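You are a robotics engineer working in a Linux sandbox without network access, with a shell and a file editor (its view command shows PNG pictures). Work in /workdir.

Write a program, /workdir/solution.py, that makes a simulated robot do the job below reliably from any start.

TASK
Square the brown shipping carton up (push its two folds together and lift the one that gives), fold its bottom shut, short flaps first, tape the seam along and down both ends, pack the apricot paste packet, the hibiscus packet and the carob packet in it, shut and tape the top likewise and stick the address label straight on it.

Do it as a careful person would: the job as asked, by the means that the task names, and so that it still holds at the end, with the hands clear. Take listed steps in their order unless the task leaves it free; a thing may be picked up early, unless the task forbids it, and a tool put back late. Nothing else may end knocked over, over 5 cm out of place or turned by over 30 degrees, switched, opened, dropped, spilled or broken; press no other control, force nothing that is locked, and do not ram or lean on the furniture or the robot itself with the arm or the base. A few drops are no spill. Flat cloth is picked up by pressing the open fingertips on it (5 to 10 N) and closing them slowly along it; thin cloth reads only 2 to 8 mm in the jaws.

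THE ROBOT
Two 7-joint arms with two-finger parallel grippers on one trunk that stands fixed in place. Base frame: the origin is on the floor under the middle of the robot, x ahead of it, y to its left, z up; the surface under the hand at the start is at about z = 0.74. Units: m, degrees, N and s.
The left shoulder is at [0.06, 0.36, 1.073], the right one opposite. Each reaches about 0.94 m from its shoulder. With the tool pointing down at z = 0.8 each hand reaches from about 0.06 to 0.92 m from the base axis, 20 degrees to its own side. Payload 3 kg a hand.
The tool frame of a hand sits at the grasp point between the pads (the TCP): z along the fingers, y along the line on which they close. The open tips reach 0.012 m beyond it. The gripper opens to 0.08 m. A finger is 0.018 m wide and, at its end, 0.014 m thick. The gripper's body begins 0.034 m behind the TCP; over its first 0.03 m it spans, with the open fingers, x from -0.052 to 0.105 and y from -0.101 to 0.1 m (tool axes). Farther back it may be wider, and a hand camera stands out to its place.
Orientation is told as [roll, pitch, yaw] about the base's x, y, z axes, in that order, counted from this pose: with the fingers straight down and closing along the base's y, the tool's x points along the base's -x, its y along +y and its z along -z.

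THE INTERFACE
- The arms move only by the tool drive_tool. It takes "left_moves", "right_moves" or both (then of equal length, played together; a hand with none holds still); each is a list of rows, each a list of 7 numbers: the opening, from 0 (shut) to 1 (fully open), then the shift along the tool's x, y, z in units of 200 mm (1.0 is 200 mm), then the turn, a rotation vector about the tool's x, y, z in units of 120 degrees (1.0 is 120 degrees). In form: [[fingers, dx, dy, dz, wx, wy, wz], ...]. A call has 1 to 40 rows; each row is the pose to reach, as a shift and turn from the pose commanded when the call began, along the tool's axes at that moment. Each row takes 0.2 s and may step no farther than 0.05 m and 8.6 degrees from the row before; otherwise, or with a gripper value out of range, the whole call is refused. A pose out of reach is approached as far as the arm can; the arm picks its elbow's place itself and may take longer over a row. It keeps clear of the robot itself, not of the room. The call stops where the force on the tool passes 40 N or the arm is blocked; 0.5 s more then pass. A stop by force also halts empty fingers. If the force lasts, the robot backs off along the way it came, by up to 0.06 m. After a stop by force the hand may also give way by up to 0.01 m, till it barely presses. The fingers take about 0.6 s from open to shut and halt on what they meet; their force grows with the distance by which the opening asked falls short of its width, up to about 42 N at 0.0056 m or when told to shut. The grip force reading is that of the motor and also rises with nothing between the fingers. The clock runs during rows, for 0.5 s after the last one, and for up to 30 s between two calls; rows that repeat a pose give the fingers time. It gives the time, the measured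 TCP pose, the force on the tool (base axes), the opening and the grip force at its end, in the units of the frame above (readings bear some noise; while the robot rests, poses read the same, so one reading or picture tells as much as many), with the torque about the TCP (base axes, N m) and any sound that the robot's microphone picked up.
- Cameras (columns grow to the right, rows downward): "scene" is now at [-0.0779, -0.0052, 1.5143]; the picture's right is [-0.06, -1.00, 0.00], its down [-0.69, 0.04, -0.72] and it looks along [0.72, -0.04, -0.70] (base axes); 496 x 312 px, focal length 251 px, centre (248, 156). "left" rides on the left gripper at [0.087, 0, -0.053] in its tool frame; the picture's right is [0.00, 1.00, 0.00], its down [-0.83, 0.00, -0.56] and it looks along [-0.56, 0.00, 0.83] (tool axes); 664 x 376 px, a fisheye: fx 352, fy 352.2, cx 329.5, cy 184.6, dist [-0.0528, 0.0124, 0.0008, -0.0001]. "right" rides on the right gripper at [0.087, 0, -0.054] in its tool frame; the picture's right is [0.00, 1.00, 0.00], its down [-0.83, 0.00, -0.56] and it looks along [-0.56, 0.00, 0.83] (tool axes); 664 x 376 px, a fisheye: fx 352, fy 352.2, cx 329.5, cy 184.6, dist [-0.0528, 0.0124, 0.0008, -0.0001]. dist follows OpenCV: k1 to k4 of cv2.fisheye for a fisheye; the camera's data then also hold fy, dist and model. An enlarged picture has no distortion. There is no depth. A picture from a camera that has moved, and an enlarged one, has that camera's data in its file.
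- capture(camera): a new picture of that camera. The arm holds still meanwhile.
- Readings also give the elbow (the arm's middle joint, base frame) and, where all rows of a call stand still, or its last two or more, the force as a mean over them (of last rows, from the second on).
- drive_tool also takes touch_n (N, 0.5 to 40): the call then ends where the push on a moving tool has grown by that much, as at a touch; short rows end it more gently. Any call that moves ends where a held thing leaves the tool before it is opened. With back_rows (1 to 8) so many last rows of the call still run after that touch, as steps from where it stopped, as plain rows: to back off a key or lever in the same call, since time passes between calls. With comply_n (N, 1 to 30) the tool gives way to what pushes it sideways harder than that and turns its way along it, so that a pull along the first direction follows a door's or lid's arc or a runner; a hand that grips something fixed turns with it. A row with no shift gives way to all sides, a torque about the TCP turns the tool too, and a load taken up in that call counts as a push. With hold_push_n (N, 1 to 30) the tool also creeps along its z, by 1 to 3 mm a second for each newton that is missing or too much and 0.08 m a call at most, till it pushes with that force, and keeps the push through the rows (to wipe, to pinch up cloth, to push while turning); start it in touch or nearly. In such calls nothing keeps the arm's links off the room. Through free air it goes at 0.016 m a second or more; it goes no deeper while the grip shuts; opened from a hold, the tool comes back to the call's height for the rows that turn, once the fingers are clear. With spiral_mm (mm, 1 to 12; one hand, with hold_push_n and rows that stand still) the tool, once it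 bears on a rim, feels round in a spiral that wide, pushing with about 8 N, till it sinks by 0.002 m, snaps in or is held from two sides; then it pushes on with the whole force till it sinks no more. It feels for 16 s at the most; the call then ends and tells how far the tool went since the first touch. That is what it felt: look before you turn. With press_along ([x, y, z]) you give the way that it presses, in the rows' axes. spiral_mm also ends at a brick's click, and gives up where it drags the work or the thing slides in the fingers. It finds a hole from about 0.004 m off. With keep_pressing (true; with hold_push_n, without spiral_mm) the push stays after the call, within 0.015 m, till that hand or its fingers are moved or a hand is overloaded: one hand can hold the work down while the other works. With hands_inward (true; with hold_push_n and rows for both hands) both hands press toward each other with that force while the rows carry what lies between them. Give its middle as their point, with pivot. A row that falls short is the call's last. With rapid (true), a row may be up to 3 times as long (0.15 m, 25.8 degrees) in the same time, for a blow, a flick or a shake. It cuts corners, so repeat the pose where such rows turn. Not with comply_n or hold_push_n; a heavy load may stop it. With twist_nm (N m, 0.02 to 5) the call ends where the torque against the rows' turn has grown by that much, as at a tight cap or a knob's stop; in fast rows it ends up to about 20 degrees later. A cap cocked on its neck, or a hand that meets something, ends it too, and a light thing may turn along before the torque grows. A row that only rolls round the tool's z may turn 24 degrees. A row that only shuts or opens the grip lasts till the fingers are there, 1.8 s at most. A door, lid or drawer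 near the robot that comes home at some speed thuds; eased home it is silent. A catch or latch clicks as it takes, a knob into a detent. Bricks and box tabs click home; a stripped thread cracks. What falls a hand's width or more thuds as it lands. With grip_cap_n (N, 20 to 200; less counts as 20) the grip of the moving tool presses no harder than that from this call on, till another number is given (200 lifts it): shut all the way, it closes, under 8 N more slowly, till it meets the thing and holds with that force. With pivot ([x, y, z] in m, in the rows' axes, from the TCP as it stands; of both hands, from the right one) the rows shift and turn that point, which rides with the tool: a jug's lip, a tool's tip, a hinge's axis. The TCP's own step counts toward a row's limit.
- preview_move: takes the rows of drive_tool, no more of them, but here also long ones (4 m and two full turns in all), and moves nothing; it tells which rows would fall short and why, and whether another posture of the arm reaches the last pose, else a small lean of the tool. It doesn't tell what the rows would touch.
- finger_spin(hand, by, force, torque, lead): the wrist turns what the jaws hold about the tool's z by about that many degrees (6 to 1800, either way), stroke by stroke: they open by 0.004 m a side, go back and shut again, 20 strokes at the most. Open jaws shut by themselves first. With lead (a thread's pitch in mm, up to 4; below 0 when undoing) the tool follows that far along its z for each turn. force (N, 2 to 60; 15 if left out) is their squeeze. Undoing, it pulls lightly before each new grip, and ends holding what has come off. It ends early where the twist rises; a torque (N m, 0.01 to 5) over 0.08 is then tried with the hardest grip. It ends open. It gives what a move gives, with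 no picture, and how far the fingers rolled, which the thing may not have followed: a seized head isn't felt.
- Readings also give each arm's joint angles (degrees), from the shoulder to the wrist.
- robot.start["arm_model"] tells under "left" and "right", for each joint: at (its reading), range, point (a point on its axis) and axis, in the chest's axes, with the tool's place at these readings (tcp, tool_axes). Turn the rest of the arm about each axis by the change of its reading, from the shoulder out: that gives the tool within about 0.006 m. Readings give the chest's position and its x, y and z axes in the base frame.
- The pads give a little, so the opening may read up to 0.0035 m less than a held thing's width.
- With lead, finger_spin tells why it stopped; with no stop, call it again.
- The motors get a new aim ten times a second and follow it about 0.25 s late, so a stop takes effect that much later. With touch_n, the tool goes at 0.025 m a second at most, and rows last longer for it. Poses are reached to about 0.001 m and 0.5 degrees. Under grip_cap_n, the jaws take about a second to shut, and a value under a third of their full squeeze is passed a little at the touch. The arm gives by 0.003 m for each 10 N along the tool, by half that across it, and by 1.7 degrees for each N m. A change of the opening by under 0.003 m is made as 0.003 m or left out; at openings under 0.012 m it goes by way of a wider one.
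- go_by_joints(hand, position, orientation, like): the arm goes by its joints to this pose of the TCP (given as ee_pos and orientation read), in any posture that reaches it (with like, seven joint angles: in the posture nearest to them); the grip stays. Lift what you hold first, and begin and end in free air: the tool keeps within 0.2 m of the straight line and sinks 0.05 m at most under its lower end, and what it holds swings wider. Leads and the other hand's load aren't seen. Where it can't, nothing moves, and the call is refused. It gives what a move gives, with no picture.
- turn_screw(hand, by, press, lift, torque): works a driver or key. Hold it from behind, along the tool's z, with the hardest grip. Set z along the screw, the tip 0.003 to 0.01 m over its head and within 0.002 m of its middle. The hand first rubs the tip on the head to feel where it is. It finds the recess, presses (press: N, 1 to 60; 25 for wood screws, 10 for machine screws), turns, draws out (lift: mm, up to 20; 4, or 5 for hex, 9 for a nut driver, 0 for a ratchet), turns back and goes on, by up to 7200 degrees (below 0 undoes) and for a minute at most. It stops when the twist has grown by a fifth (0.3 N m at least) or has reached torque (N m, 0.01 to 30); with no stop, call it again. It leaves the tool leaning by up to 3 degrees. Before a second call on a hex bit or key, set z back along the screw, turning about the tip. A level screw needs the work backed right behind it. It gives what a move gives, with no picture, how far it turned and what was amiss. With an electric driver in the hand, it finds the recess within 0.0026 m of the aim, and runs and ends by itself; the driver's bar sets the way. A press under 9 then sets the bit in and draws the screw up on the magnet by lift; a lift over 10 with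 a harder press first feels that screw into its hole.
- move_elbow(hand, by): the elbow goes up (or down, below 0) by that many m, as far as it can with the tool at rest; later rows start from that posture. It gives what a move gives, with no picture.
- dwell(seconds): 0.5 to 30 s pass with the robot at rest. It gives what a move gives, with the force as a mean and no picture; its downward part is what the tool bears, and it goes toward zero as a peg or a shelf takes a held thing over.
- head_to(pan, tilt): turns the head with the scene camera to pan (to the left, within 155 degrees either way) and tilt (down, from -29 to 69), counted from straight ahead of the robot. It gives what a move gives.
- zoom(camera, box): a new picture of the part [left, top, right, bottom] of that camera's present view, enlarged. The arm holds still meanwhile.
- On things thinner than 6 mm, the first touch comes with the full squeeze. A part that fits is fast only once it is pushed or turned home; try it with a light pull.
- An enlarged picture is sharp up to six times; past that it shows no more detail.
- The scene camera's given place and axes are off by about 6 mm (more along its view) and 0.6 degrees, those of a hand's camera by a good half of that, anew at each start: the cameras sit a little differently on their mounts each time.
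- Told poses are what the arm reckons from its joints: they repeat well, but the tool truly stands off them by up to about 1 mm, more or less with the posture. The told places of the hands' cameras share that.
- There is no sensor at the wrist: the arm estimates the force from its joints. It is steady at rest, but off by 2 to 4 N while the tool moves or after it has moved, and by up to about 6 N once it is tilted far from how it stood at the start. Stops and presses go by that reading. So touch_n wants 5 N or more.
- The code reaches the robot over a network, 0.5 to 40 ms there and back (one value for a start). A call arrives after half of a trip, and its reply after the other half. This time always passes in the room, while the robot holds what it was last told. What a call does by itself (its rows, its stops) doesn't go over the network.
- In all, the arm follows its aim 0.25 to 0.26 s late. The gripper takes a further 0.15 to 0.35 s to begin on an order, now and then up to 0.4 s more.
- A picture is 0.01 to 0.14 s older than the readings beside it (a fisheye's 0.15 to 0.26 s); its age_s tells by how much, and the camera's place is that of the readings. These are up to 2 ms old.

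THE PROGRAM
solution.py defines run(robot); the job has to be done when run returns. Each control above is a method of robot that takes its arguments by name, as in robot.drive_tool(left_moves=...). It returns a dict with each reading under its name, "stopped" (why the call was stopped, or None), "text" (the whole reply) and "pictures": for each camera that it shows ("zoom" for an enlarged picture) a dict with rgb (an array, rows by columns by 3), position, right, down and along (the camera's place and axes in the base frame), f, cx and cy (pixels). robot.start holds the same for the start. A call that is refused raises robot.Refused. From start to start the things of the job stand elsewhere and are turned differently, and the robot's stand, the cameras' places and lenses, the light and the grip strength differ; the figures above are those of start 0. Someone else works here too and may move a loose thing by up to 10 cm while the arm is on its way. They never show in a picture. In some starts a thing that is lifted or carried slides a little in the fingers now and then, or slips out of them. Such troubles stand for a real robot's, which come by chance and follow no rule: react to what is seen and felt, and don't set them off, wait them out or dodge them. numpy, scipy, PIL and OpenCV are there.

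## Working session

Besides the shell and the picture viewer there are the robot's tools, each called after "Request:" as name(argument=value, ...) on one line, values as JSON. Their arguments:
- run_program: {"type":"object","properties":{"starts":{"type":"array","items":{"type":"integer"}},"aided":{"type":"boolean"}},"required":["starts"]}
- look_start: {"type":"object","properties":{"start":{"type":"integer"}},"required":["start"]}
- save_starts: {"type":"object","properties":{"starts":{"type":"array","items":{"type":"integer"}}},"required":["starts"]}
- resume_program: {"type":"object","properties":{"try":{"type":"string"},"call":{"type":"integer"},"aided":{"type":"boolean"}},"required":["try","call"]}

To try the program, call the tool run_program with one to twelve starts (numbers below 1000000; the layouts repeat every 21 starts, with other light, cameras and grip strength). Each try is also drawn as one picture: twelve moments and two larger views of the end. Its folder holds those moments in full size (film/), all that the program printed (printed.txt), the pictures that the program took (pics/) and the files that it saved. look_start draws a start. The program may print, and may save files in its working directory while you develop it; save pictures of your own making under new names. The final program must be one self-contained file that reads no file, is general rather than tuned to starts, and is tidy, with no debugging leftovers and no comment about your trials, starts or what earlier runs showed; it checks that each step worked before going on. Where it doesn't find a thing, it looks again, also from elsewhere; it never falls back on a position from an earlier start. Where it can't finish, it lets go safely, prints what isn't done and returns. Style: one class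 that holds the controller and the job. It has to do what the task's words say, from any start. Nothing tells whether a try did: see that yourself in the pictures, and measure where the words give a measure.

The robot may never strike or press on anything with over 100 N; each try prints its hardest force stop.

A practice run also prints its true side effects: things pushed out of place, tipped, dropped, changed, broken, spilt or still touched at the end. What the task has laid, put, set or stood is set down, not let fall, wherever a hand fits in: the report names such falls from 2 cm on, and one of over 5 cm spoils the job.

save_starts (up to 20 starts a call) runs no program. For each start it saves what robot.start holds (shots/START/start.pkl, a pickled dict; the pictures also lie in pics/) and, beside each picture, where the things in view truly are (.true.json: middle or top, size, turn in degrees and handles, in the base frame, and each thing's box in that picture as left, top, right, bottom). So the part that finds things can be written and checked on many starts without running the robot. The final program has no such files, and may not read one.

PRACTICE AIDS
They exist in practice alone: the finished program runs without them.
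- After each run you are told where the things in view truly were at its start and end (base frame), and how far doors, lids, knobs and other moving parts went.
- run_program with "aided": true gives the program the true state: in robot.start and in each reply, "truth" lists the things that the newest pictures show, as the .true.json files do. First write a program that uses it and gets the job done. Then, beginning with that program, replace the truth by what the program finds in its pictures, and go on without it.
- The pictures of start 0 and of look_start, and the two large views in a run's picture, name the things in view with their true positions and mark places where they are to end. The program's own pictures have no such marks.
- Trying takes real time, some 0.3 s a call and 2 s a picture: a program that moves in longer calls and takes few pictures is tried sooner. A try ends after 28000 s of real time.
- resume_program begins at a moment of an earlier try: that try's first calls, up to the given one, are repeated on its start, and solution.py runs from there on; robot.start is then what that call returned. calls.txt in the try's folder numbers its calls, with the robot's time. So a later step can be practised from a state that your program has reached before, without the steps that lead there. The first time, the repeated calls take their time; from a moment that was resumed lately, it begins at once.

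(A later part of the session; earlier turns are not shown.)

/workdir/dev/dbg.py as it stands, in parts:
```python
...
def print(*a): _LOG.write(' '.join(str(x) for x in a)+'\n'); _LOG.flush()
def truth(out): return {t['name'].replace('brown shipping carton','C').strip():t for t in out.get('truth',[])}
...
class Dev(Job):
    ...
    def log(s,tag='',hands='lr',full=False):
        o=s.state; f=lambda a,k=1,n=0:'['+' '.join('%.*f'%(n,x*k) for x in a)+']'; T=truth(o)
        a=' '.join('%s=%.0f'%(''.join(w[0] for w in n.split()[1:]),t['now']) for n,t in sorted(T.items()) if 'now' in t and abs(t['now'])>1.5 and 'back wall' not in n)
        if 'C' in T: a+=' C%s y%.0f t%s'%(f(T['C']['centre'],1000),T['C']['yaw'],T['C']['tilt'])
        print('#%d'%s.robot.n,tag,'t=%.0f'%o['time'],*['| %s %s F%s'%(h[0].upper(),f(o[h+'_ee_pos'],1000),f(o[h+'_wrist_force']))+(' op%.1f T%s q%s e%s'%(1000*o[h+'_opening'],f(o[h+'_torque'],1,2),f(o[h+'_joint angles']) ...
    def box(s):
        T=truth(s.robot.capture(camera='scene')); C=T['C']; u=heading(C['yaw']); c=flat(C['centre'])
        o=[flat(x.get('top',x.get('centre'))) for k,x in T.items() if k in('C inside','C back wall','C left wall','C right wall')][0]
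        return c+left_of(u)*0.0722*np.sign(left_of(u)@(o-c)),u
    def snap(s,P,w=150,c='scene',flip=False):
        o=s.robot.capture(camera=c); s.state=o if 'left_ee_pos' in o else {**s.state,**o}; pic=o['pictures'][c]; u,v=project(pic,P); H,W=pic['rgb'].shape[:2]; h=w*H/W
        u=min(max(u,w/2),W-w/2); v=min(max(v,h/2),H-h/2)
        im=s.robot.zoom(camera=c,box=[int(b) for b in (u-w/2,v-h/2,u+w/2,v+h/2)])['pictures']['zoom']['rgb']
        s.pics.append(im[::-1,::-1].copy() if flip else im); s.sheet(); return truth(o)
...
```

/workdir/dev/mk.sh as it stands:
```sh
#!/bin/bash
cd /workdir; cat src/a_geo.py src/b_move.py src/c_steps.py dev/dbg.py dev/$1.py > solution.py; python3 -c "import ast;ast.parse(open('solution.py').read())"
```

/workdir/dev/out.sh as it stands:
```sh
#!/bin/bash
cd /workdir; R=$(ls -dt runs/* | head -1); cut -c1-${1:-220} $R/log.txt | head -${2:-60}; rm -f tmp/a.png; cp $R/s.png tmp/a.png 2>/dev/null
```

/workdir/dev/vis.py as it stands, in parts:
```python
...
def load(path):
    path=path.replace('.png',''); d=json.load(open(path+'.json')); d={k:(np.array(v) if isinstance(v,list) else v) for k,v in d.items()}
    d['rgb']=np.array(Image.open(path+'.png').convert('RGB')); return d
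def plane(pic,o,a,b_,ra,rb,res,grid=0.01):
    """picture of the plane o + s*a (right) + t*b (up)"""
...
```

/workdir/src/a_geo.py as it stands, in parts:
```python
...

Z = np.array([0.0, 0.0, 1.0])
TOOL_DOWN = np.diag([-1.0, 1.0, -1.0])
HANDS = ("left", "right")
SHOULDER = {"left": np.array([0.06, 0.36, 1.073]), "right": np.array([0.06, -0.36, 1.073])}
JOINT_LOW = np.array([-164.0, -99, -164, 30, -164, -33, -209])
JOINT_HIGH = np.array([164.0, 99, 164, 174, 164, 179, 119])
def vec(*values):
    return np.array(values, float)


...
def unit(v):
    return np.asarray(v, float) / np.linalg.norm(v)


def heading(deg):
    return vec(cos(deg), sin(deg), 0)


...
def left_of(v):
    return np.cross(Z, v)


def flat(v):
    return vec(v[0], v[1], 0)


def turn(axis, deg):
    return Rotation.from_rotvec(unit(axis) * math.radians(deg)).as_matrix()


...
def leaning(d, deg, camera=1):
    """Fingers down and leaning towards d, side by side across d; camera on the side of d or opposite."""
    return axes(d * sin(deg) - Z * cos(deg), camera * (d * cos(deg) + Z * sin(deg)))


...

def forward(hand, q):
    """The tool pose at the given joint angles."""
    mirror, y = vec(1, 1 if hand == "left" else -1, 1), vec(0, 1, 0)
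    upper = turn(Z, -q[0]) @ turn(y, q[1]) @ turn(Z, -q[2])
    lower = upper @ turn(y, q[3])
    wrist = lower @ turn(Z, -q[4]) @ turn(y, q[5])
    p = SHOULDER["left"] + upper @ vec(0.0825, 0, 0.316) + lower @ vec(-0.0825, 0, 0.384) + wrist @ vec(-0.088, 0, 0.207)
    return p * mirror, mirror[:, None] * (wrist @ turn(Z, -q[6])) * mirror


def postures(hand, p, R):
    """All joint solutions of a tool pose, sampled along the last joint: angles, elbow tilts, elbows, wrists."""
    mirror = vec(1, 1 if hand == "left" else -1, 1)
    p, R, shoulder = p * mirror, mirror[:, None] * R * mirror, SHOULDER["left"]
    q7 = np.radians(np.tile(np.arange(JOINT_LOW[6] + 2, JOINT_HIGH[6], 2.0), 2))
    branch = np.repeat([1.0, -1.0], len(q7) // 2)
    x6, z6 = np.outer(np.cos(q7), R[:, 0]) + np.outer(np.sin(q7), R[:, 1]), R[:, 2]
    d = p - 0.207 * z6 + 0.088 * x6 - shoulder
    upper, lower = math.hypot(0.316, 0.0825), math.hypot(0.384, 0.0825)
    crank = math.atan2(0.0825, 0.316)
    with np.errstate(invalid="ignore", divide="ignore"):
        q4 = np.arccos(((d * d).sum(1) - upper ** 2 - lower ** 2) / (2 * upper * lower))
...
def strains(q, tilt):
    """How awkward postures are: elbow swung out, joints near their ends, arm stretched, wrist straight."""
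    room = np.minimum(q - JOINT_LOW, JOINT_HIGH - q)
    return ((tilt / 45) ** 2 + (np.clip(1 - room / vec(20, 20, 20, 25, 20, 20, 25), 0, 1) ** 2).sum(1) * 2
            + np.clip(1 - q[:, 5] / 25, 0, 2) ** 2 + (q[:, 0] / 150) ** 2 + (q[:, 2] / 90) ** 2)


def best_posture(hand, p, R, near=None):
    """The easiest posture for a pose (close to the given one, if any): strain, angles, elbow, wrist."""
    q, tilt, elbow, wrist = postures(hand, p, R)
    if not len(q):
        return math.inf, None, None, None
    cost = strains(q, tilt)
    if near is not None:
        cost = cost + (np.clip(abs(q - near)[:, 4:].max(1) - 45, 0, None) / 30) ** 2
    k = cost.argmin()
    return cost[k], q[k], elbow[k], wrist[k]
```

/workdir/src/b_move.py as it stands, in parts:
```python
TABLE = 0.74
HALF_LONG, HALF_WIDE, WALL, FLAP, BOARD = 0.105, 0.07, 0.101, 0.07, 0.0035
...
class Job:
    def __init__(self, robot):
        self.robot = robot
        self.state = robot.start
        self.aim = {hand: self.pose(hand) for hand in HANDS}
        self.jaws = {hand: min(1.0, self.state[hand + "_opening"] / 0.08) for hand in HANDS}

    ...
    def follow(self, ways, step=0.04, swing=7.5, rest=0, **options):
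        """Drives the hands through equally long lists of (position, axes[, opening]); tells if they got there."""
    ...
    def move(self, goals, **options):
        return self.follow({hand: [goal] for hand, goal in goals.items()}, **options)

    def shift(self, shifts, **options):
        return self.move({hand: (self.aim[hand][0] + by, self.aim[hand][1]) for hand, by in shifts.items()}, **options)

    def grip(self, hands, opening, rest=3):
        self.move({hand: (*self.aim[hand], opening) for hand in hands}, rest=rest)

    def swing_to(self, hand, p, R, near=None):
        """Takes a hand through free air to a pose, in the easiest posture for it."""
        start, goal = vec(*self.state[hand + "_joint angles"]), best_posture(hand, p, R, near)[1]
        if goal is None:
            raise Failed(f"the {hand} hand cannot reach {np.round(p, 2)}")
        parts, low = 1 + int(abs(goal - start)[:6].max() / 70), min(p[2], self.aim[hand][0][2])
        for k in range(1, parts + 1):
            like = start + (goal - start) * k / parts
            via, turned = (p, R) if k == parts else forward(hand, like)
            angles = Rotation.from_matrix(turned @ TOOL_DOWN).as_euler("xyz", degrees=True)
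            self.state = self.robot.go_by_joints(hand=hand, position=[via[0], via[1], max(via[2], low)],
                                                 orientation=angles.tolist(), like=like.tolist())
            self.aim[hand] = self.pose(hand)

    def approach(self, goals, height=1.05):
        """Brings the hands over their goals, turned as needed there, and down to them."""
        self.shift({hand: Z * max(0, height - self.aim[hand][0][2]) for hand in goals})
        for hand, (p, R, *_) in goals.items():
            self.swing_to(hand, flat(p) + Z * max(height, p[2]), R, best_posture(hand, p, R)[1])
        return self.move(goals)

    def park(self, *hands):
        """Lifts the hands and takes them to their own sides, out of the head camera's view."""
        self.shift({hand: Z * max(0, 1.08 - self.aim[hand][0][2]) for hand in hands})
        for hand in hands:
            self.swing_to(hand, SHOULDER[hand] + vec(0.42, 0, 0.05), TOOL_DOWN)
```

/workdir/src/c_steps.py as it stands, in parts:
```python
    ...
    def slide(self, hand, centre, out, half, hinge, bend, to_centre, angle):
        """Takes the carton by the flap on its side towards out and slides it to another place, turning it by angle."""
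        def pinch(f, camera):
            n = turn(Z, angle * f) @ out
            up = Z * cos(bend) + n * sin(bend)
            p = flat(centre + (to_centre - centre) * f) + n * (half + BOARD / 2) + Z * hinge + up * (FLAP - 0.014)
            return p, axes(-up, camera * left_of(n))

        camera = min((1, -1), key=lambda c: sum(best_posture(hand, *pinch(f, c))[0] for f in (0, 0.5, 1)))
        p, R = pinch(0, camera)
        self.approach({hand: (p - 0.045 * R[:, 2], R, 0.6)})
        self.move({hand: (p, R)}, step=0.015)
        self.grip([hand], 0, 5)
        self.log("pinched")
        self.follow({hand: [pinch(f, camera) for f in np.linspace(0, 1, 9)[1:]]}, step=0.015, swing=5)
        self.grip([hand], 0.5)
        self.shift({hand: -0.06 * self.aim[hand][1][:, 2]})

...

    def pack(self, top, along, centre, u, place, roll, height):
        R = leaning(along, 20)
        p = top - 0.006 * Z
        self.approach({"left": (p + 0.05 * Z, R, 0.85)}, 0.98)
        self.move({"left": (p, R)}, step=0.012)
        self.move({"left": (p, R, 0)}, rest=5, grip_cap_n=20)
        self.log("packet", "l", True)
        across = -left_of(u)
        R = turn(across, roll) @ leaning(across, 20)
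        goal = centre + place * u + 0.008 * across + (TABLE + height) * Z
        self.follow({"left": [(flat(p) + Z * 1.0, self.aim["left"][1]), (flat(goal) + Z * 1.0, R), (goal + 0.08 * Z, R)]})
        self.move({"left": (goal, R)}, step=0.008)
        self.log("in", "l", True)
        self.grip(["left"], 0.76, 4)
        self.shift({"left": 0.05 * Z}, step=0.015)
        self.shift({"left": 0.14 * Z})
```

View /workdir/runs/030_start0/film.png

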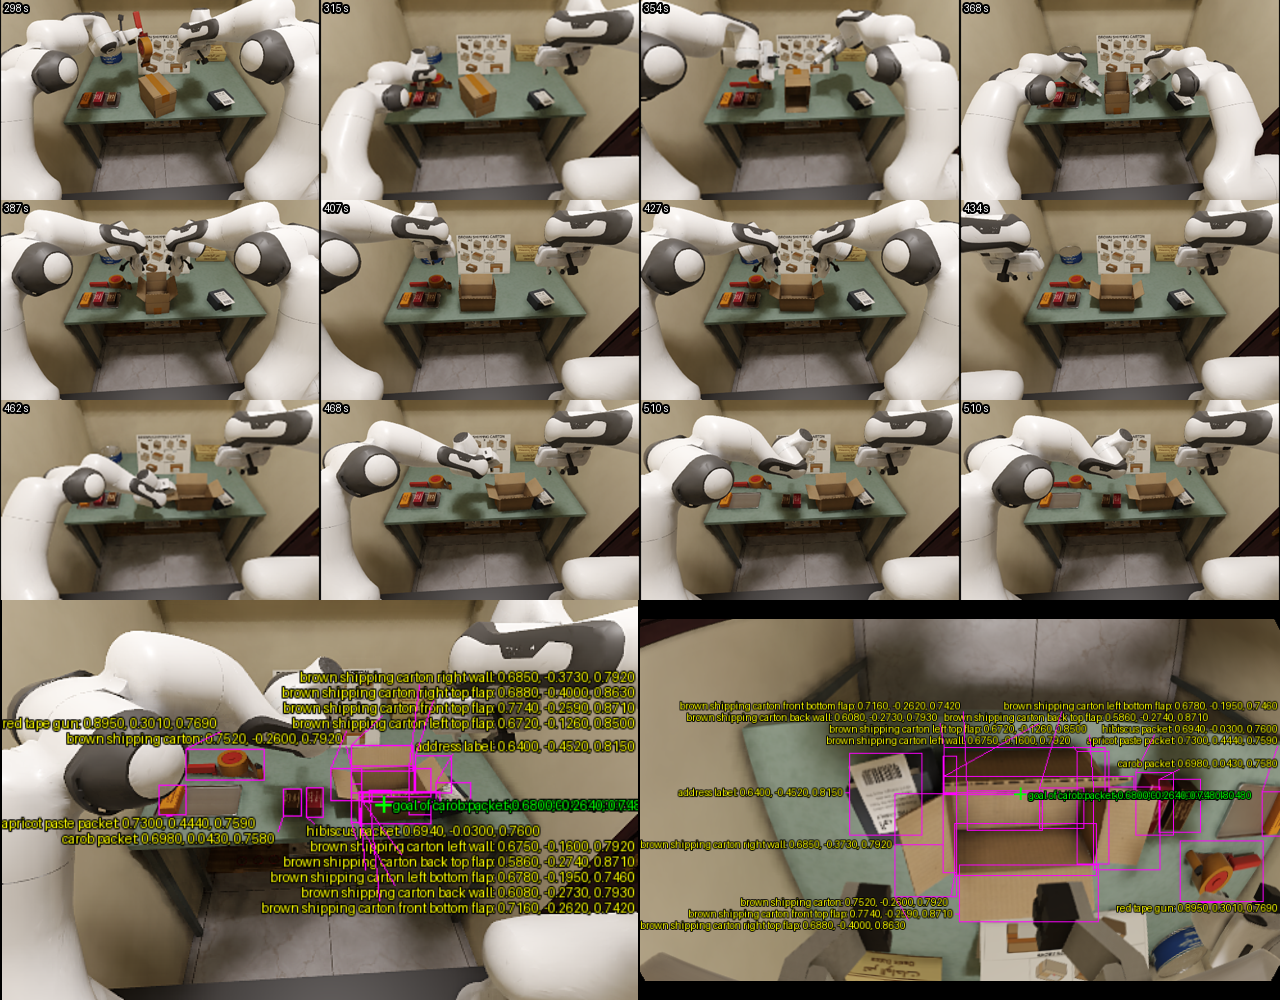

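```bash
cd /workdir; cat runs/030_start0/printed.txt | cut -c1-300 | head -20; cat dev/model.py; cat dev/vis.py; ls shots/0 shots/0/pics; python3 -c "
import json;d=json.load(open('shots/0/pics/000_scene.true.json'));
for t in (d if isinstance(d,list) else d.get('things',d)): print(json.dumps(t)[:260])"
```

```text
exec(open('/workdir/src/a_geo.py').read())
def line(a,b,n,r): return [(*(a+(b-a)*f),r) for f in np.linspace(0,1,n)]
HAND=np.array(line(vec(0,-0.075,-0.06),vec(0,0.075,-0.06),5,0.035)+line(vec(0,0,-0.11),vec(0,0,-0.25),4,0.05)+line(vec(0.04,0,-0.07),vec(0.087,0,-0.055),2,0.022)+[(-0.04,0,-0.057,0.02),(0,0.03,-0.015,0.025),(0,-0.03,-0.015,0.025)])
def body(hand,q):
    mirror, y = vec(1, 1 if hand == "left" else -1, 1), vec(0, 1, 0)
    upper = turn(Z, -q[0]) @ turn(y, q[1]) @ turn(Z, -q[2]); lower = upper @ turn(y, q[3]); five=lower @ turn(Z, -q[4])
    e=SHOULDER['left']+upper @ vec(0.0825, 0, 0.316); w=e+lower @ vec(-0.0825, 0, 0.384)
    p,R=forward(hand,q); side=-five[:,1]
    A=np.array(line(SHOULDER['left'],e,4,0.07)+line(e,w-0.26*lower[:,2],3,0.065)+line(w-0.2*lower[:,2]+0.05*side,w+0.075*side,4,0.04)+line(w,w+0.05*side,2,0.055))
    A[:,:3]*=mirror; H=HAND.copy(); H[:,:3]=p+HAND[:,:3]@R.T
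    return np.vstack([A,H])
def gap(A,B):
    d=np.linalg.norm(A[:,None,:3]-B[None,:,:3],axis=2)-A[:,None,3]-B[None,:,3]; k=np.unravel_index(d.argmin(),d.shape); return d.min(),k
SIDE=1
import json,glob,os,sys
src=open('/workdir/dev/base.py').read().replace("_LOG=open('log.txt','w')","").replace("def print(*a)","def _p(*a)")
exec(src)
def load(path):
    path=path.replace('.png',''); d=json.load(open(path+'.json')); d={k:(np.array(v) if isinstance(v,list) else v) for k,v in d.items()}
    d['rgb']=np.array(Image.open(path+'.png').convert('RGB')); return d
def plane(pic,o,a,b_,ra,rb,res,grid=0.01):
    """picture of the plane o + s*a (right) + t*b (up)"""
    s=np.arange(ra[0],ra[1],res); t=np.arange(rb[1],rb[0],-res)
    P=o+s[None,:,None]*a+t[:,None,None]*b_
    uv=project(pic,P).astype(np.float32)
    im=cv2.remap(pic['rgb'],uv[...,0],uv[...,1],cv2.INTER_CUBIC)
    if grid:
        for k in range(int(np.ceil(ra[0]/grid)),int(ra[1]/grid)+1):
            for j in range(int(np.ceil(rb[0]/grid)),int(rb[1]/grid)+1):
                x,y=int(round((k*grid-ra[0])/res)),int(round((rb[1]-j*grid)/res))
                big=k%5==0 and j%5==0
                cv2.circle(im,(x,y),2 if big else 1,(0,255,255) if big else (255,255,255),-1)
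                if big: cv2.putText(im,'%d,%d'%(k*grid*1000,j*grid*1000),(x+3,y-3),0,0.35,(0,255,255),1)
    return im
shots/0:
pics
start.pkl

shots/0/pics:
000_left.json
000_left.png
000_left.true.json
000_right.json
000_right.png
000_right.true.json
000_scene.json
000_scene.png
000_scene.true.json
{"name": "brown shipping carton", "centre": [0.688, 0.038, 0.742], "size": [0.21, 0.101, 0.004], "yaw": -85.0, "tilt": 0, "foot_top_z": [0.74, 0.743]}
{"name": "apricot paste packet", "centre": [0.73, 0.441, 0.759], "size": [0.112, 0.052, 0.03], "yaw": -1.0, "tilt": 0, "foot_top_z": [0.744, 0.774], "box": [123, 144, 144, 167]}
{"name": "brown shipping carton inside", "top": [0.643, 0.034, 0.813], "size": [0.198, 0.128], "yaw": -85.0}
{"name": "hibiscus packet", "centre": [0.729, 0.356, 0.764], "size": [0.1, 0.052, 0.04], "yaw": -1.0, "tilt": 0, "foot_top_z": [0.744, 0.784], "box": [143, 143, 163, 166]}
{"name": "carob packet", "centre": [0.727, 0.271, 0.762], "size": [0.09, 0.05, 0.036], "yaw": -1.0, "tilt": 0, "foot_top_z": [0.744, 0.78], "box": [165, 144, 181, 164]}
{"name": "address label", "centre": [0.637, -0.451, 0.815], "size": [0.076, 0.114, 0.0], "yaw": -73.0, "tilt": 0, "foot_top_z": [0.814, 0.816], "box": [332, 142, 365, 165]}
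{"name": "brown shipping carton back wall", "centre": [0.7, -0.102, 0.751], "moves": "turns", "axis": [-1.0, -0.09, 0.0], "pivot": [0.709, -0.206, 0.749], "now": 178.0, "shut_open": [90.0, 0.0], "box": [234, 146, 287, 168]}
{"name": "brown shipping carton back bottom flap", "centre": [0.614, -0.109, 0.751], "handles": [[0.59, -0.145, 0.751]], "moves": "turns", "axis": [0.09, -1.0, 0.0], "pivot": [0.65, -0.106, 0.751], "now": 0.0, "shut_open": [90.0, 0.0], "box": [238, 162, 290, 1
{"name": "brown shipping carton back top flap", "centre": [0.786, -0.094, 0.751], "handles": [[0.813, -0.092, 0.751]], "moves": "turns", "axis": [-0.09, 1.0, 0.0], "pivot": [0.75, -0.097, 0.751], "now": 0.0, "shut_open": [90.0, 0.0], "box": [234, 136, 280, 151
{"name": "packet tray", "centre": [0.729, 0.356, 0.746], "size": [0.27, 0.15, 0.012], "yaw": -91.0, "tilt": 0, "foot_top_z": [0.74, 0.752], "box": [118, 144, 188, 171]}
{"name": "brown shipping carton front bottom flap", "centre": [0.602, 0.03, 0.742], "handles": [[0.572, 0.062, 0.742]], "moves": "turns", "axis": [-0.09, 1.0, 0.0], "pivot": [0.637, 0.033, 0.742], "now": 0.0, "shut_open": [90.0, 0.0], "box": [204, 169, 256, 18
{"name": "brown shipping carton left wall", "centre": [0.685, 0.073, 0.748], "moves": "turns", "axis": [-1.0, -0.09, 0.0], "pivot": [0.691, 0.003, 0.749], "now": 2.0, "shut_open": [90.0, 0.0], "box": [203, 152, 237, 172]}
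{"name": "brown shipping carton front top flap", "centre": [0.774, 0.045, 0.742], "handles": [[0.801, 0.048, 0.742]], "moves": "turns", "axis": [0.09, -1.0, 0.0], "pivot": [0.738, 0.042, 0.742], "now": 0.0, "shut_open": [90.0, 0.0]}
{"name": "brown shipping carton left bottom flap", "centre": [0.603, 0.066, 0.748], "handles": [[0.577, 0.041, 0.749]], "moves": "turns", "axis": [0.09, -1.0, 0.03], "pivot": [0.638, 0.069, 0.748], "now": 0.0, "shut_open": [90.0, 0.0], "box": [204, 167, 238, 1
{"name": "label feeder", "centre": [0.662, -0.443, 0.777], "size": [0.12, 0.118, 0.075], "yaw": -73.0, "tilt": 0, "foot_top_z": [0.74, 0.815], "box": [321, 138, 364, 173]}
{"name": "brown shipping carton left top flap", "centre": [0.767, 0.08, 0.748], "handles": [[0.794, 0.082, 0.748]], "moves": "turns", "axis": [-0.09, 1.0, -0.03], "pivot": [0.731, 0.077, 0.748], "now": 0.0, "shut_open": [90.0, 0.0], "box": [203, 141, 234, 155]
```

```bash
cd /workdir; cat > dev/t15.py <<'E'
exec(open('/workdir/dev/vis.py').read())
ims=[]
for s in (0,3,1,16):
    p=load(f'/workdir/shots/{s}/pics/000_scene')
    a=plane(p,np.array([0,0,0.]),np.array([0,-1.,0]),np.array([1.,0,0]),(-1.2,1.0),(0.0,1.4),0.005,0)
    b=plane(p,np.array([0,0,0.74]),np.array([0,-1.,0]),np.array([1.,0,0]),(-1.2,1.0),(0.0,1.4),0.005,0)
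    for im in (a,b):
        for y in np.arange(-1,1.21,0.2):
            for x in np.arange(0,1.41,0.2):
                cv2.circle(im,(int((1.2-y)/0.005),int((1.4-x)/0.005)),2 if abs(y)>0.01 else 3,(0,255,255),-1)
    ims.append(np.vstack([a,b]))
Image.fromarray(np.hstack(ims)[:, :]).resize((1500,480)).save('/workdir/tmp/a.png')
E
python3 dev/t15.py
```

```text
(no output)
```

View /workdir/tmp/a.png

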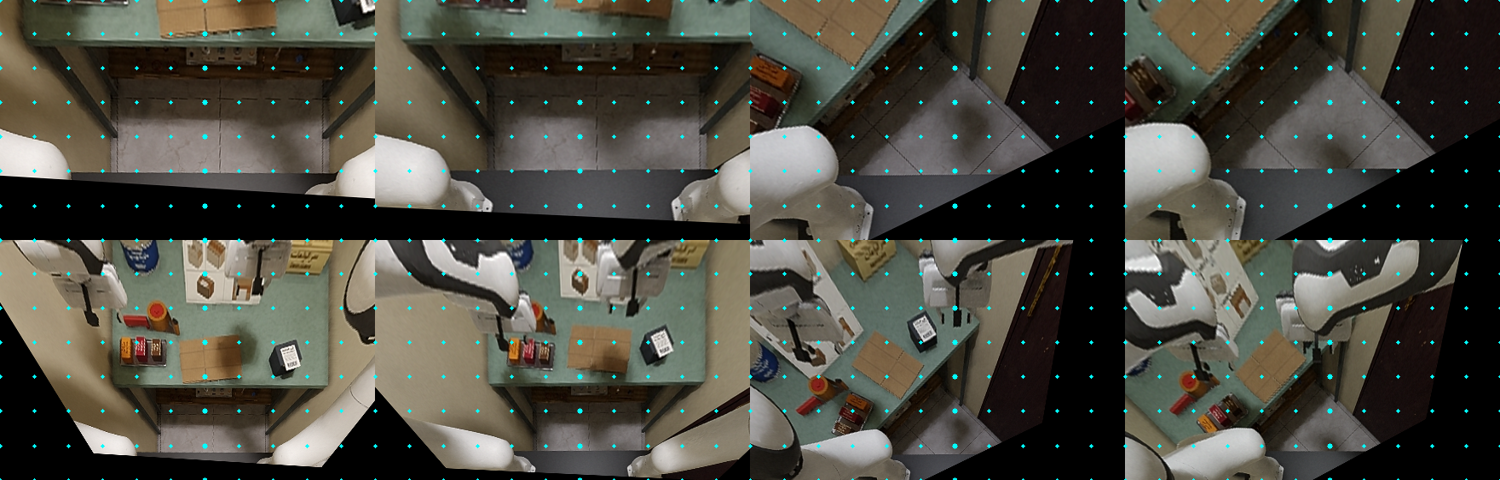

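```bash
cd /workdir; python3 - <<'E'
import re
s=open('src/a_geo.py').read()
i=s.index('def best_posture')
s=s[:i]+'''def spheres(hand, q):
    """The arm and its hand at the given joint angles, as rows of x, y, z, radius."""
    upper, lower, bow, elbow, wrist = links(q)
    inner = -bow[:, 1]
    arm = np.vstack([beads(SHOULDER["left"], elbow, 4, 0.07), beads(elbow - 0.06 * upper[:, 1], elbow + 0.06 * upper[:, 1], 2, 0.057),
                     beads(elbow, wrist - 0.24 * lower[:, 2], 3, 0.06), beads(wrist, wrist + 0.08 * inner, 2, 0.052),
                     beads(wrist - 0.18 * lower[:, 2] + 0.05 * inner, wrist - 0.05 * lower[:, 2] + 0.09 * inner, 3, 0.037)])
    return np.vstack([arm * (*MIRROR[hand], 1), carried(HAND, *forward(hand, q))])


def carried(balls, p, R):
    return np.column_stack([p + balls[:, :3] @ R.T, balls[:, 3]])


def gap(a, b):
    return (np.linalg.norm(a[:, None, :3] - b[:, :3], axis=2) - a[:, 3:] - b[:, 3]).min()
'''
i=s.index('def forward'); k=s.index('def postures')
s=s[:i]+'''def beads(a, b, count, radius):
    return np.column_stack([np.linspace(a, b, count), np.full(count, radius)])


HAND = np.vstack([beads((0, -0.077, -0.06), (0, 0.077, -0.06), 5, 0.03), beads((0, 0, -0.11), (0, 0, -0.25), 4, 0.05),
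                  beads((0.04, 0, -0.07), (0.087, 0, -0.055), 2, 0.022), beads((0, -0.035, -0.015), (0, 0.035, -0.015), 2, 0.022),
                  (-0.04, 0, -0.057, 0.02)])


def links(q):
    """Axes of the left arm's upper arm, forearm and its bowed end, and the places of its elbow and wrist."""
    upper = turn(Z, -q[0]) @ turn(Y, q[1]) @ turn(Z, -q[2])
    lower = upper @ turn(Y, q[3])
    elbow = SHOULDER["left"] + upper @ vec(0.0825, 0, 0.316)
    return upper, lower, lower @ turn(Z, -q[4]), elbow, elbow + lower @ vec(-0.0825, 0, 0.384)


def forward(hand, q):
    """The tool pose at the given joint angles."""
    bow, wrist = links(q)[2::2]
    flange, mirror = bow @ turn(Y, q[5]), MIRROR[hand]
    return (wrist + flange @ vec(-0.088, 0, 0.207)) * mirror, mirror[:, None] * (flange @ turn(Z, -q[6])) * mirror


'''+s[k:]
s=s.replace('''    mirror = vec(1, 1 if hand == "left" else -1, 1)
    p, R, shoulder''','''    mirror = MIRROR[hand]
    p, R, shoulder''')
s=s.replace('Z = np.array([0.0, 0.0, 1.0])','X, Y, Z = np.eye(3)').replace('JOINT_LOW =','MIRROR = {"left": np.array([1.0, 1, 1]), "right": np.array([1.0, -1, 1])}\nJOINT_LOW =',1)
s=s.replace('''    return Rotation.from_rotvec(unit(axis) * math.radians(deg)).as_matrix()''','''    return cv2.Rodrigues(unit(axis) * math.radians(deg))[0]''')
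s=s.replace('''    return np.cross(Z, v)''','''    return vec(-v[1], v[0], 0)''')
open('src/a_geo.py','w').write(s)
s=open('src/b_move.py').read()
s=s.replace('''    def swing_to(''','''    def posture(self, hand, p, R, near=None):
        """The easiest posture for a pose, clear of the walls and close to the given one, if any: strain and angles."""
        q, tilt, elbow, wrist = postures(hand, p, R)
        if not len(q):
            return math.inf, None
        cost = strains(q, tilt)
        for point, normal in self.walls:
            cost += (np.clip(0.16 - (elbow - point) @ normal, 0, None) / 0.015) ** 2
            cost += (np.clip(0.09 - (wrist - point) @ normal, 0, None) / 0.015) ** 2
        if near is not None:
            cost += (np.clip(abs(q - near)[:, 4:].max(1) - 45, 0, None) / 30) ** 2
        return cost.min(), q[cost.argmin()]

    def swing_to(''').replace('best_posture(','self.posture(').replace('''        self.state = robot.start
''','''        self.state = robot.start
        self.walls = []
''')
open('src/b_move.py','w').write(s)
s=open('src/c_steps.py').read().replace('best_posture(','self.posture(')
i=s.index('    def pack(')
s=s[:i]+'''    def pack(self, top, along, centre, u, place, roll, height):
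        R = leaning(along, 20)
        p = top - 0.006 * Z
        self.approach({"left": (p + 0.05 * Z, R, 0.85)}, 0.98)
        self.log("over", "l", True)
        self.move({"left": (p, R)}, step=0.012)
        self.move({"left": (p, R, 0)}, rest=5, grip_cap_n=20)
        self.log("packet", "l", True)
        if not self.shift({"left": 0.04 * Z}, step=0.008):
            return False
        self.log("lifted", "l", True)
        across = -left_of(u)
        R = turn(across, roll) @ leaning(across, 20)
        goal = centre + place * u + 0.008 * across + (TABLE + height) * Z
        if not self.follow({"left": [(flat(p) - 0.05 * u + Z * 0.97, self.aim["left"][1]), (flat(goal) + Z * 0.97, R), (goal + 0.08 * Z, R)]}):
            return False
        self.move({"left": (goal, R)}, step=0.008)
        self.log("in", "l", True)
        self.grip(["left"], 0.76, 4)
        self.shift({"left": 0.05 * Z}, step=0.015)
        self.shift({"left": 0.14 * Z})
        return True
'''
open('src/c_steps.py','w').write(s)
E
cat > dev/f8.py <<'E'
def run(robot):
    j=Dev(robot); j.robot.n=246; j.jaws={h:0.6 for h in HANDS}; j.walls=[(vec(0,0.535,0),-Y),(vec(0,-0.71,0),Y)]; rim=TABLE+WALL+BOARD
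    c,u=j.box(); u=u*np.sign(u[1]); T0=truth(robot.capture(camera='scene')); print(c,u)
    for name,place,roll,h in (('apricot paste packet',-0.056,-25,0.06),('hibiscus packet',-0.006,0,0.074),('carob packet',0.058,25,0.068)):
        for k in range(3):
            P=truth(robot.capture(camera='scene')).get(name,T0[name])
            if j.pack(vec(*P['centre'][:2],P['foot_top_z'][1]),heading(P['yaw']),c,u,place,roll,h): break
            j.grip(['left'],0.85); j.shift({'left':0.1*Z})
        else: return
        X_=j.snap(c+rim*Z,300,'left'); print(X_.get(name)); j.log('packed','l')
    j.park('left'); j.snap(c+rim*Z,110)
E
dev/mk.sh f8
```

```text
(no output)
```

Request:
resume_program(try="030_start0", call=246, aided=true)

```text
start 0: the program ran to its end; ended at 507 s after 48 calls; force stops 0; side effects: apricot paste packet was let fall 3 cm into its place; hibiscus packet was let fall 3 cm into its place; carob packet was let fall 3 cm into its place; picture: runs/031_start0/film.png
truly, at the start (base frame, m): brown shipping carton middle [0.688, 0.038, 0.742], turned -85.0 degrees; apricot paste packet middle [0.73, 0.441, 0.759], turned -1.0 degrees; brown shipping carton inside top [0.643, 0.034, 0.813], turned -85.0 degrees; hibiscus packet middle [0.729, 0.356, 0.764], turned -1.0 degrees; carob packet middle [0.727, 0.271, 0.762], turned -1.0 degrees; address label middle [0.637, -0.451, 0.815], turned -73.0 degrees; brown shipping carton back wall middle [0.7, -0.102, 0.751], turned to 178.0 degrees (shut 90.0, open 0.0); brown shipping carton back bottom flap middle [0.614, -0.109, 0.751], turned to 0.0 degrees (shut 90.0, open 0.0); brown shipping carton back top flap middle [0.786, -0.094, 0.751], turned to 0.0 degrees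 (shut 90.0, open 0.0); packet tray middle [0.729, 0.356, 0.746], turned -91.0 degrees; brown shipping carton front bottom flap middle [0.602, 0.03, 0.742], turned to 0.0 degrees (shut 90.0, open 0.0); brown shipping carton left wall middle [0.685, 0.073, 0.748], turned to 2.0 degrees (shut 90.0, open 0.0); brown shipping carton front top flap middle [0.774, 0.045, 0.742], turned to 0.0 degrees (shut 90.0, open 0.0); brown shipping carton left bottom flap middle [0.603, 0.066, 0.748], turned to 0.0 degrees (shut 90.0, open 0.0); label feeder middle [0.662, -0.443, 0.777], turned -73.0 degrees; brown shipping carton left top flap middle [0.767, 0.08, 0.748], turned to 0.0 degrees (shut 90.0, open 0.0)
truly, at the end (base frame, m): brown shipping carton middle [0.764, -0.029, 0.792], turned -95.0 degrees; apricot paste packet middle [0.691, -0.084, 0.762], turned -4.0 degrees; brown shipping carton inside top [0.692, -0.023, 0.748], turned -95.0 degrees; hibiscus packet middle [0.693, -0.031, 0.764], turned -4.0 degrees; carob packet middle [0.699, 0.04, 0.765], turned -4.0 degrees; address label middle [0.637, -0.451, 0.815], turned -73.0 degrees; brown shipping carton right top flap middle [0.681, -0.159, 0.862], turned to -49.4 degrees (shut 90.0, open 0.0); label feeder middle [0.662, -0.443, 0.777], turned -73.0 degrees; brown shipping carton left top flap middle [0.703, 0.108, 0.862], turned to -49.3 degrees (shut 90.0, open 0.0); brown shipping carton back top flap middle [0.598, -0.02, 0.871], turned to -39.2 degrees (shut 90.0, open 0.0); brown shipping carton right wall middle [0.683, -0.132, 0.792], turned to 87.5 degrees (shut 90.0, open 0.0)
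truly, parts that move: brown shipping carton back wall turns from 90 (shut) to 0 (open) degrees: 178 at the start, 92.5 to 178 on the way, 92.5 at the end; brown shipping carton back bottom flap turns from 90 (shut) to 0 (open) degrees: 0 at the start, 0 to 90.2 on the way, 90 at the end; brown shipping carton back top flap turns from 90 (shut) to 0 (open) degrees: 0 at the start, -71 to 1.4 on the way, -39.2 at the end; brown shipping carton front bottom flap turns from 90 (shut) to 0 (open) degrees: 0 at the start, 0 to 90.2 on the way, 90.1 at the end; brown shipping carton left wall turns from 90 (shut) to 0 (open) degrees: 2 at the start, 2 to 87.5 on the way, 87.5 at the end; brown shipping carton front top flap turns from 90 (shut) to 0 (open) degrees: 0 at the start, -70.6 to 0.5 on the way, -38.8 at the end; brown shipping carton left bottom flap turns from 90 (shut) to 0 (open) degrees: 0 at the start, 0 to 89.8 on the way, 89.8 at the end; brown shipping carton left top flap turns from 90 (shut) to 0 (open) degrees: 0 at the start, -87.5 to 0.1 on the way, -49.3 at the end
```

```bash
cd /workdir; dev/out.sh 200
```

```text
[ 0.68597588 -0.02496358  0.        ] [ 0.06975647  0.99756405 -0.        ]
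#250 over t=441 | L [730 441 819] F[-1 0 1] op68.1 T[-0.20 -0.15 -0.14] q[-12 38 6 112 1 10 -190] e[31 41 127] | btf=-39 lbf=90 ltf=-50 lw=88 rtf=-50 rw=88 C[758 -30 792] y-94 t90
#252 packet t=446 | L [730 440 768] F[-1 0 0] op52.0 T[-0.04 -0.08 -0.04] q[-12 44 5 110 -1 6 -189] e[34 41 124] | btf=-39 lbf=90 ltf=-50 lw=88 rtf=-50 rw=88 C[758 -30 792] y-94 t90
#253 lifted t=448 | L [730 441 808] F[-1 0 -3] op52.0 T[0.06 -0.14 -0.13] q[-13 39 6 112 -1 9 -188] e[32 41 127] | btf=-39 lbf=90 ltf=-50 lw=88 rtf=-50 rw=88 C[758 -30 792] y-94 t90
   NOTE 255 drive_tool ['the left wrist leant on something, up to 5 N']
#255 in t=455 | L [692 -82 803] F[2 -0 -0] op51.9 T[0.02 0.27 -0.10] q[21 54 16 92 3 7 -155] e[33 23 120] | bbf=90 btf=-49 fbf=90 ftf=-39 lbf=90 ltf=-50 lw=88 rbf=90 rtf=-50 rw=88 C[765 -35 792] y-95 
   NOTE 256 drive_tool ['the left wrist leant on something, up to 7 N']
{'name': 'apricot paste packet', 'centre': [0.692, -0.09, 0.762], 'size': [0.112, 0.052, 0.03], 'yaw': -4.0, 'tilt': 0, 'foot_top_z': [0.747, 0.777]}
#260 packed t=459 | L [692 -82 992] F[2 -1 0] | bbf=90 btf=-39 fbf=90 ftf=-39 ltf=-49 lw=88 rbf=90 rtf=-50 rw=88 C[764 -36 792] y-95 t90
#263 over t=463 | L [729 356 828] F[-1 0 -0] op67.9 T[-0.05 0.00 -0.18] q[0 35 0 114 -0 11 -181] e[31 36 128] | fbf=90 ftf=-39 lbf=90 ltf=-49 lw=88 rtf=-50 C[764 -36 792] y-95 t90
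#265 packet t=468 | L [729 356 779] F[-2 -0 -0] op51.0 T[-0.02 -0.21 0.02] q[-0 42 0 112 -1 6 -180] e[33 36 125] | bbf=90 fbf=90 lbf=90 ltf=-49 lw=88 rtf=-50 C[764 -36 792] y-95 t90
#266 lifted t=469 | L [728 356 818] F[0 -0 -1] op51.0 T[-0.10 0.05 -0.20] q[-1 37 1 114 -2 10 -179] e[32 36 128] | fbf=90 ftf=-39 lbf=90 ltf=-49 lw=88 rtf=-50 C[764 -36 792] y-95 t90
#268 in t=476 | L [694 -31 812] F[-0 -1 1] op51.0 T[0.09 -0.04 0.13] q[34 48 -3 92 -19 24 -135] e[30 20 122] | bbf=90 btf=-39 fbf=90 ftf=-39 lbf=90 ltf=-49 lw=88 rbf=90 rw=88 C[764 -36 792] y-95 t90
{'name': 'hibiscus packet', 'centre': [0.694, -0.031, 0.764], 'size': [0.1, 0.052, 0.04], 'yaw': -4.0, 'tilt': 0, 'foot_top_z': [0.744, 0.784]}
#273 packed t=480 | L [695 -32 1002] F[-1 0 0] | bbf=90 btf=-39 fbf=90 ftf=-39 lbf=90 ltf=-49 lw=88 rtf=-50 rw=88 C[764 -36 792] y-95 t90
#276 over t=484 | L [727 271 822] F[0 1 -0] op68.0 T[-0.09 -0.06 -0.05] q[8 37 -1 113 -9 11 -165] e[31 33 128] | bbf=90 btf=-39 fbf=90 ftf=-39 lbf=90 ltf=-49 lw=88 C[764 -36 792] y-95 t90
#278 packet t=489 | L [727 271 773] F[-0 -3 0] op49.9 T[0.26 0.00 -0.03] q[8 43 -2 110 -10 6 -164] e[33 32 125] | bbf=90 btf=-39 fbf=90 ftf=-39 lbf=90 ltf=-49 lw=88 C[764 -36 792] y-95 t90
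#279 lifted t=490 | L [726 271 813] F[-2 -1 -2] op49.9 T[0.02 -0.19 -0.09] q[7 38 -0 112 -11 10 -164] e[32 33 127] | bbf=90 btf=-39 fbf=90 ftf=-39 lbf=90 ltf=-49 lw=88 C[764 -36 792] y-95 t90
#281 in t=496 | L [699 32 807] F[-0 -0 1] op49.9 T[-0.12 0.05 -0.09] q[38 49 -8 88 -38 44 -127] e[30 19 122] | bbf=90 btf=-39 fbf=90 ftf=-39 lbf=90 ltf=-49 lw=88 rbf=90 rw=88 C[764 -34 792] y-95 t90
{'name': 'carob packet', 'centre': [0.699, 0.04, 0.765], 'size': [0.09, 0.05, 0.036], 'yaw': -4.0, 'tilt': 0, 'foot_top_z': [0.747, 0.783]}
#286 packed t=501 | L [698 32 997] F[-1 -1 -0] | bbf=90 btf=-39 fbf=90 ftf=-39 lbf=90 ltf=-49 lw=88 rtf=-49 rw=88 C[764 -29 792] y-95 t90
```

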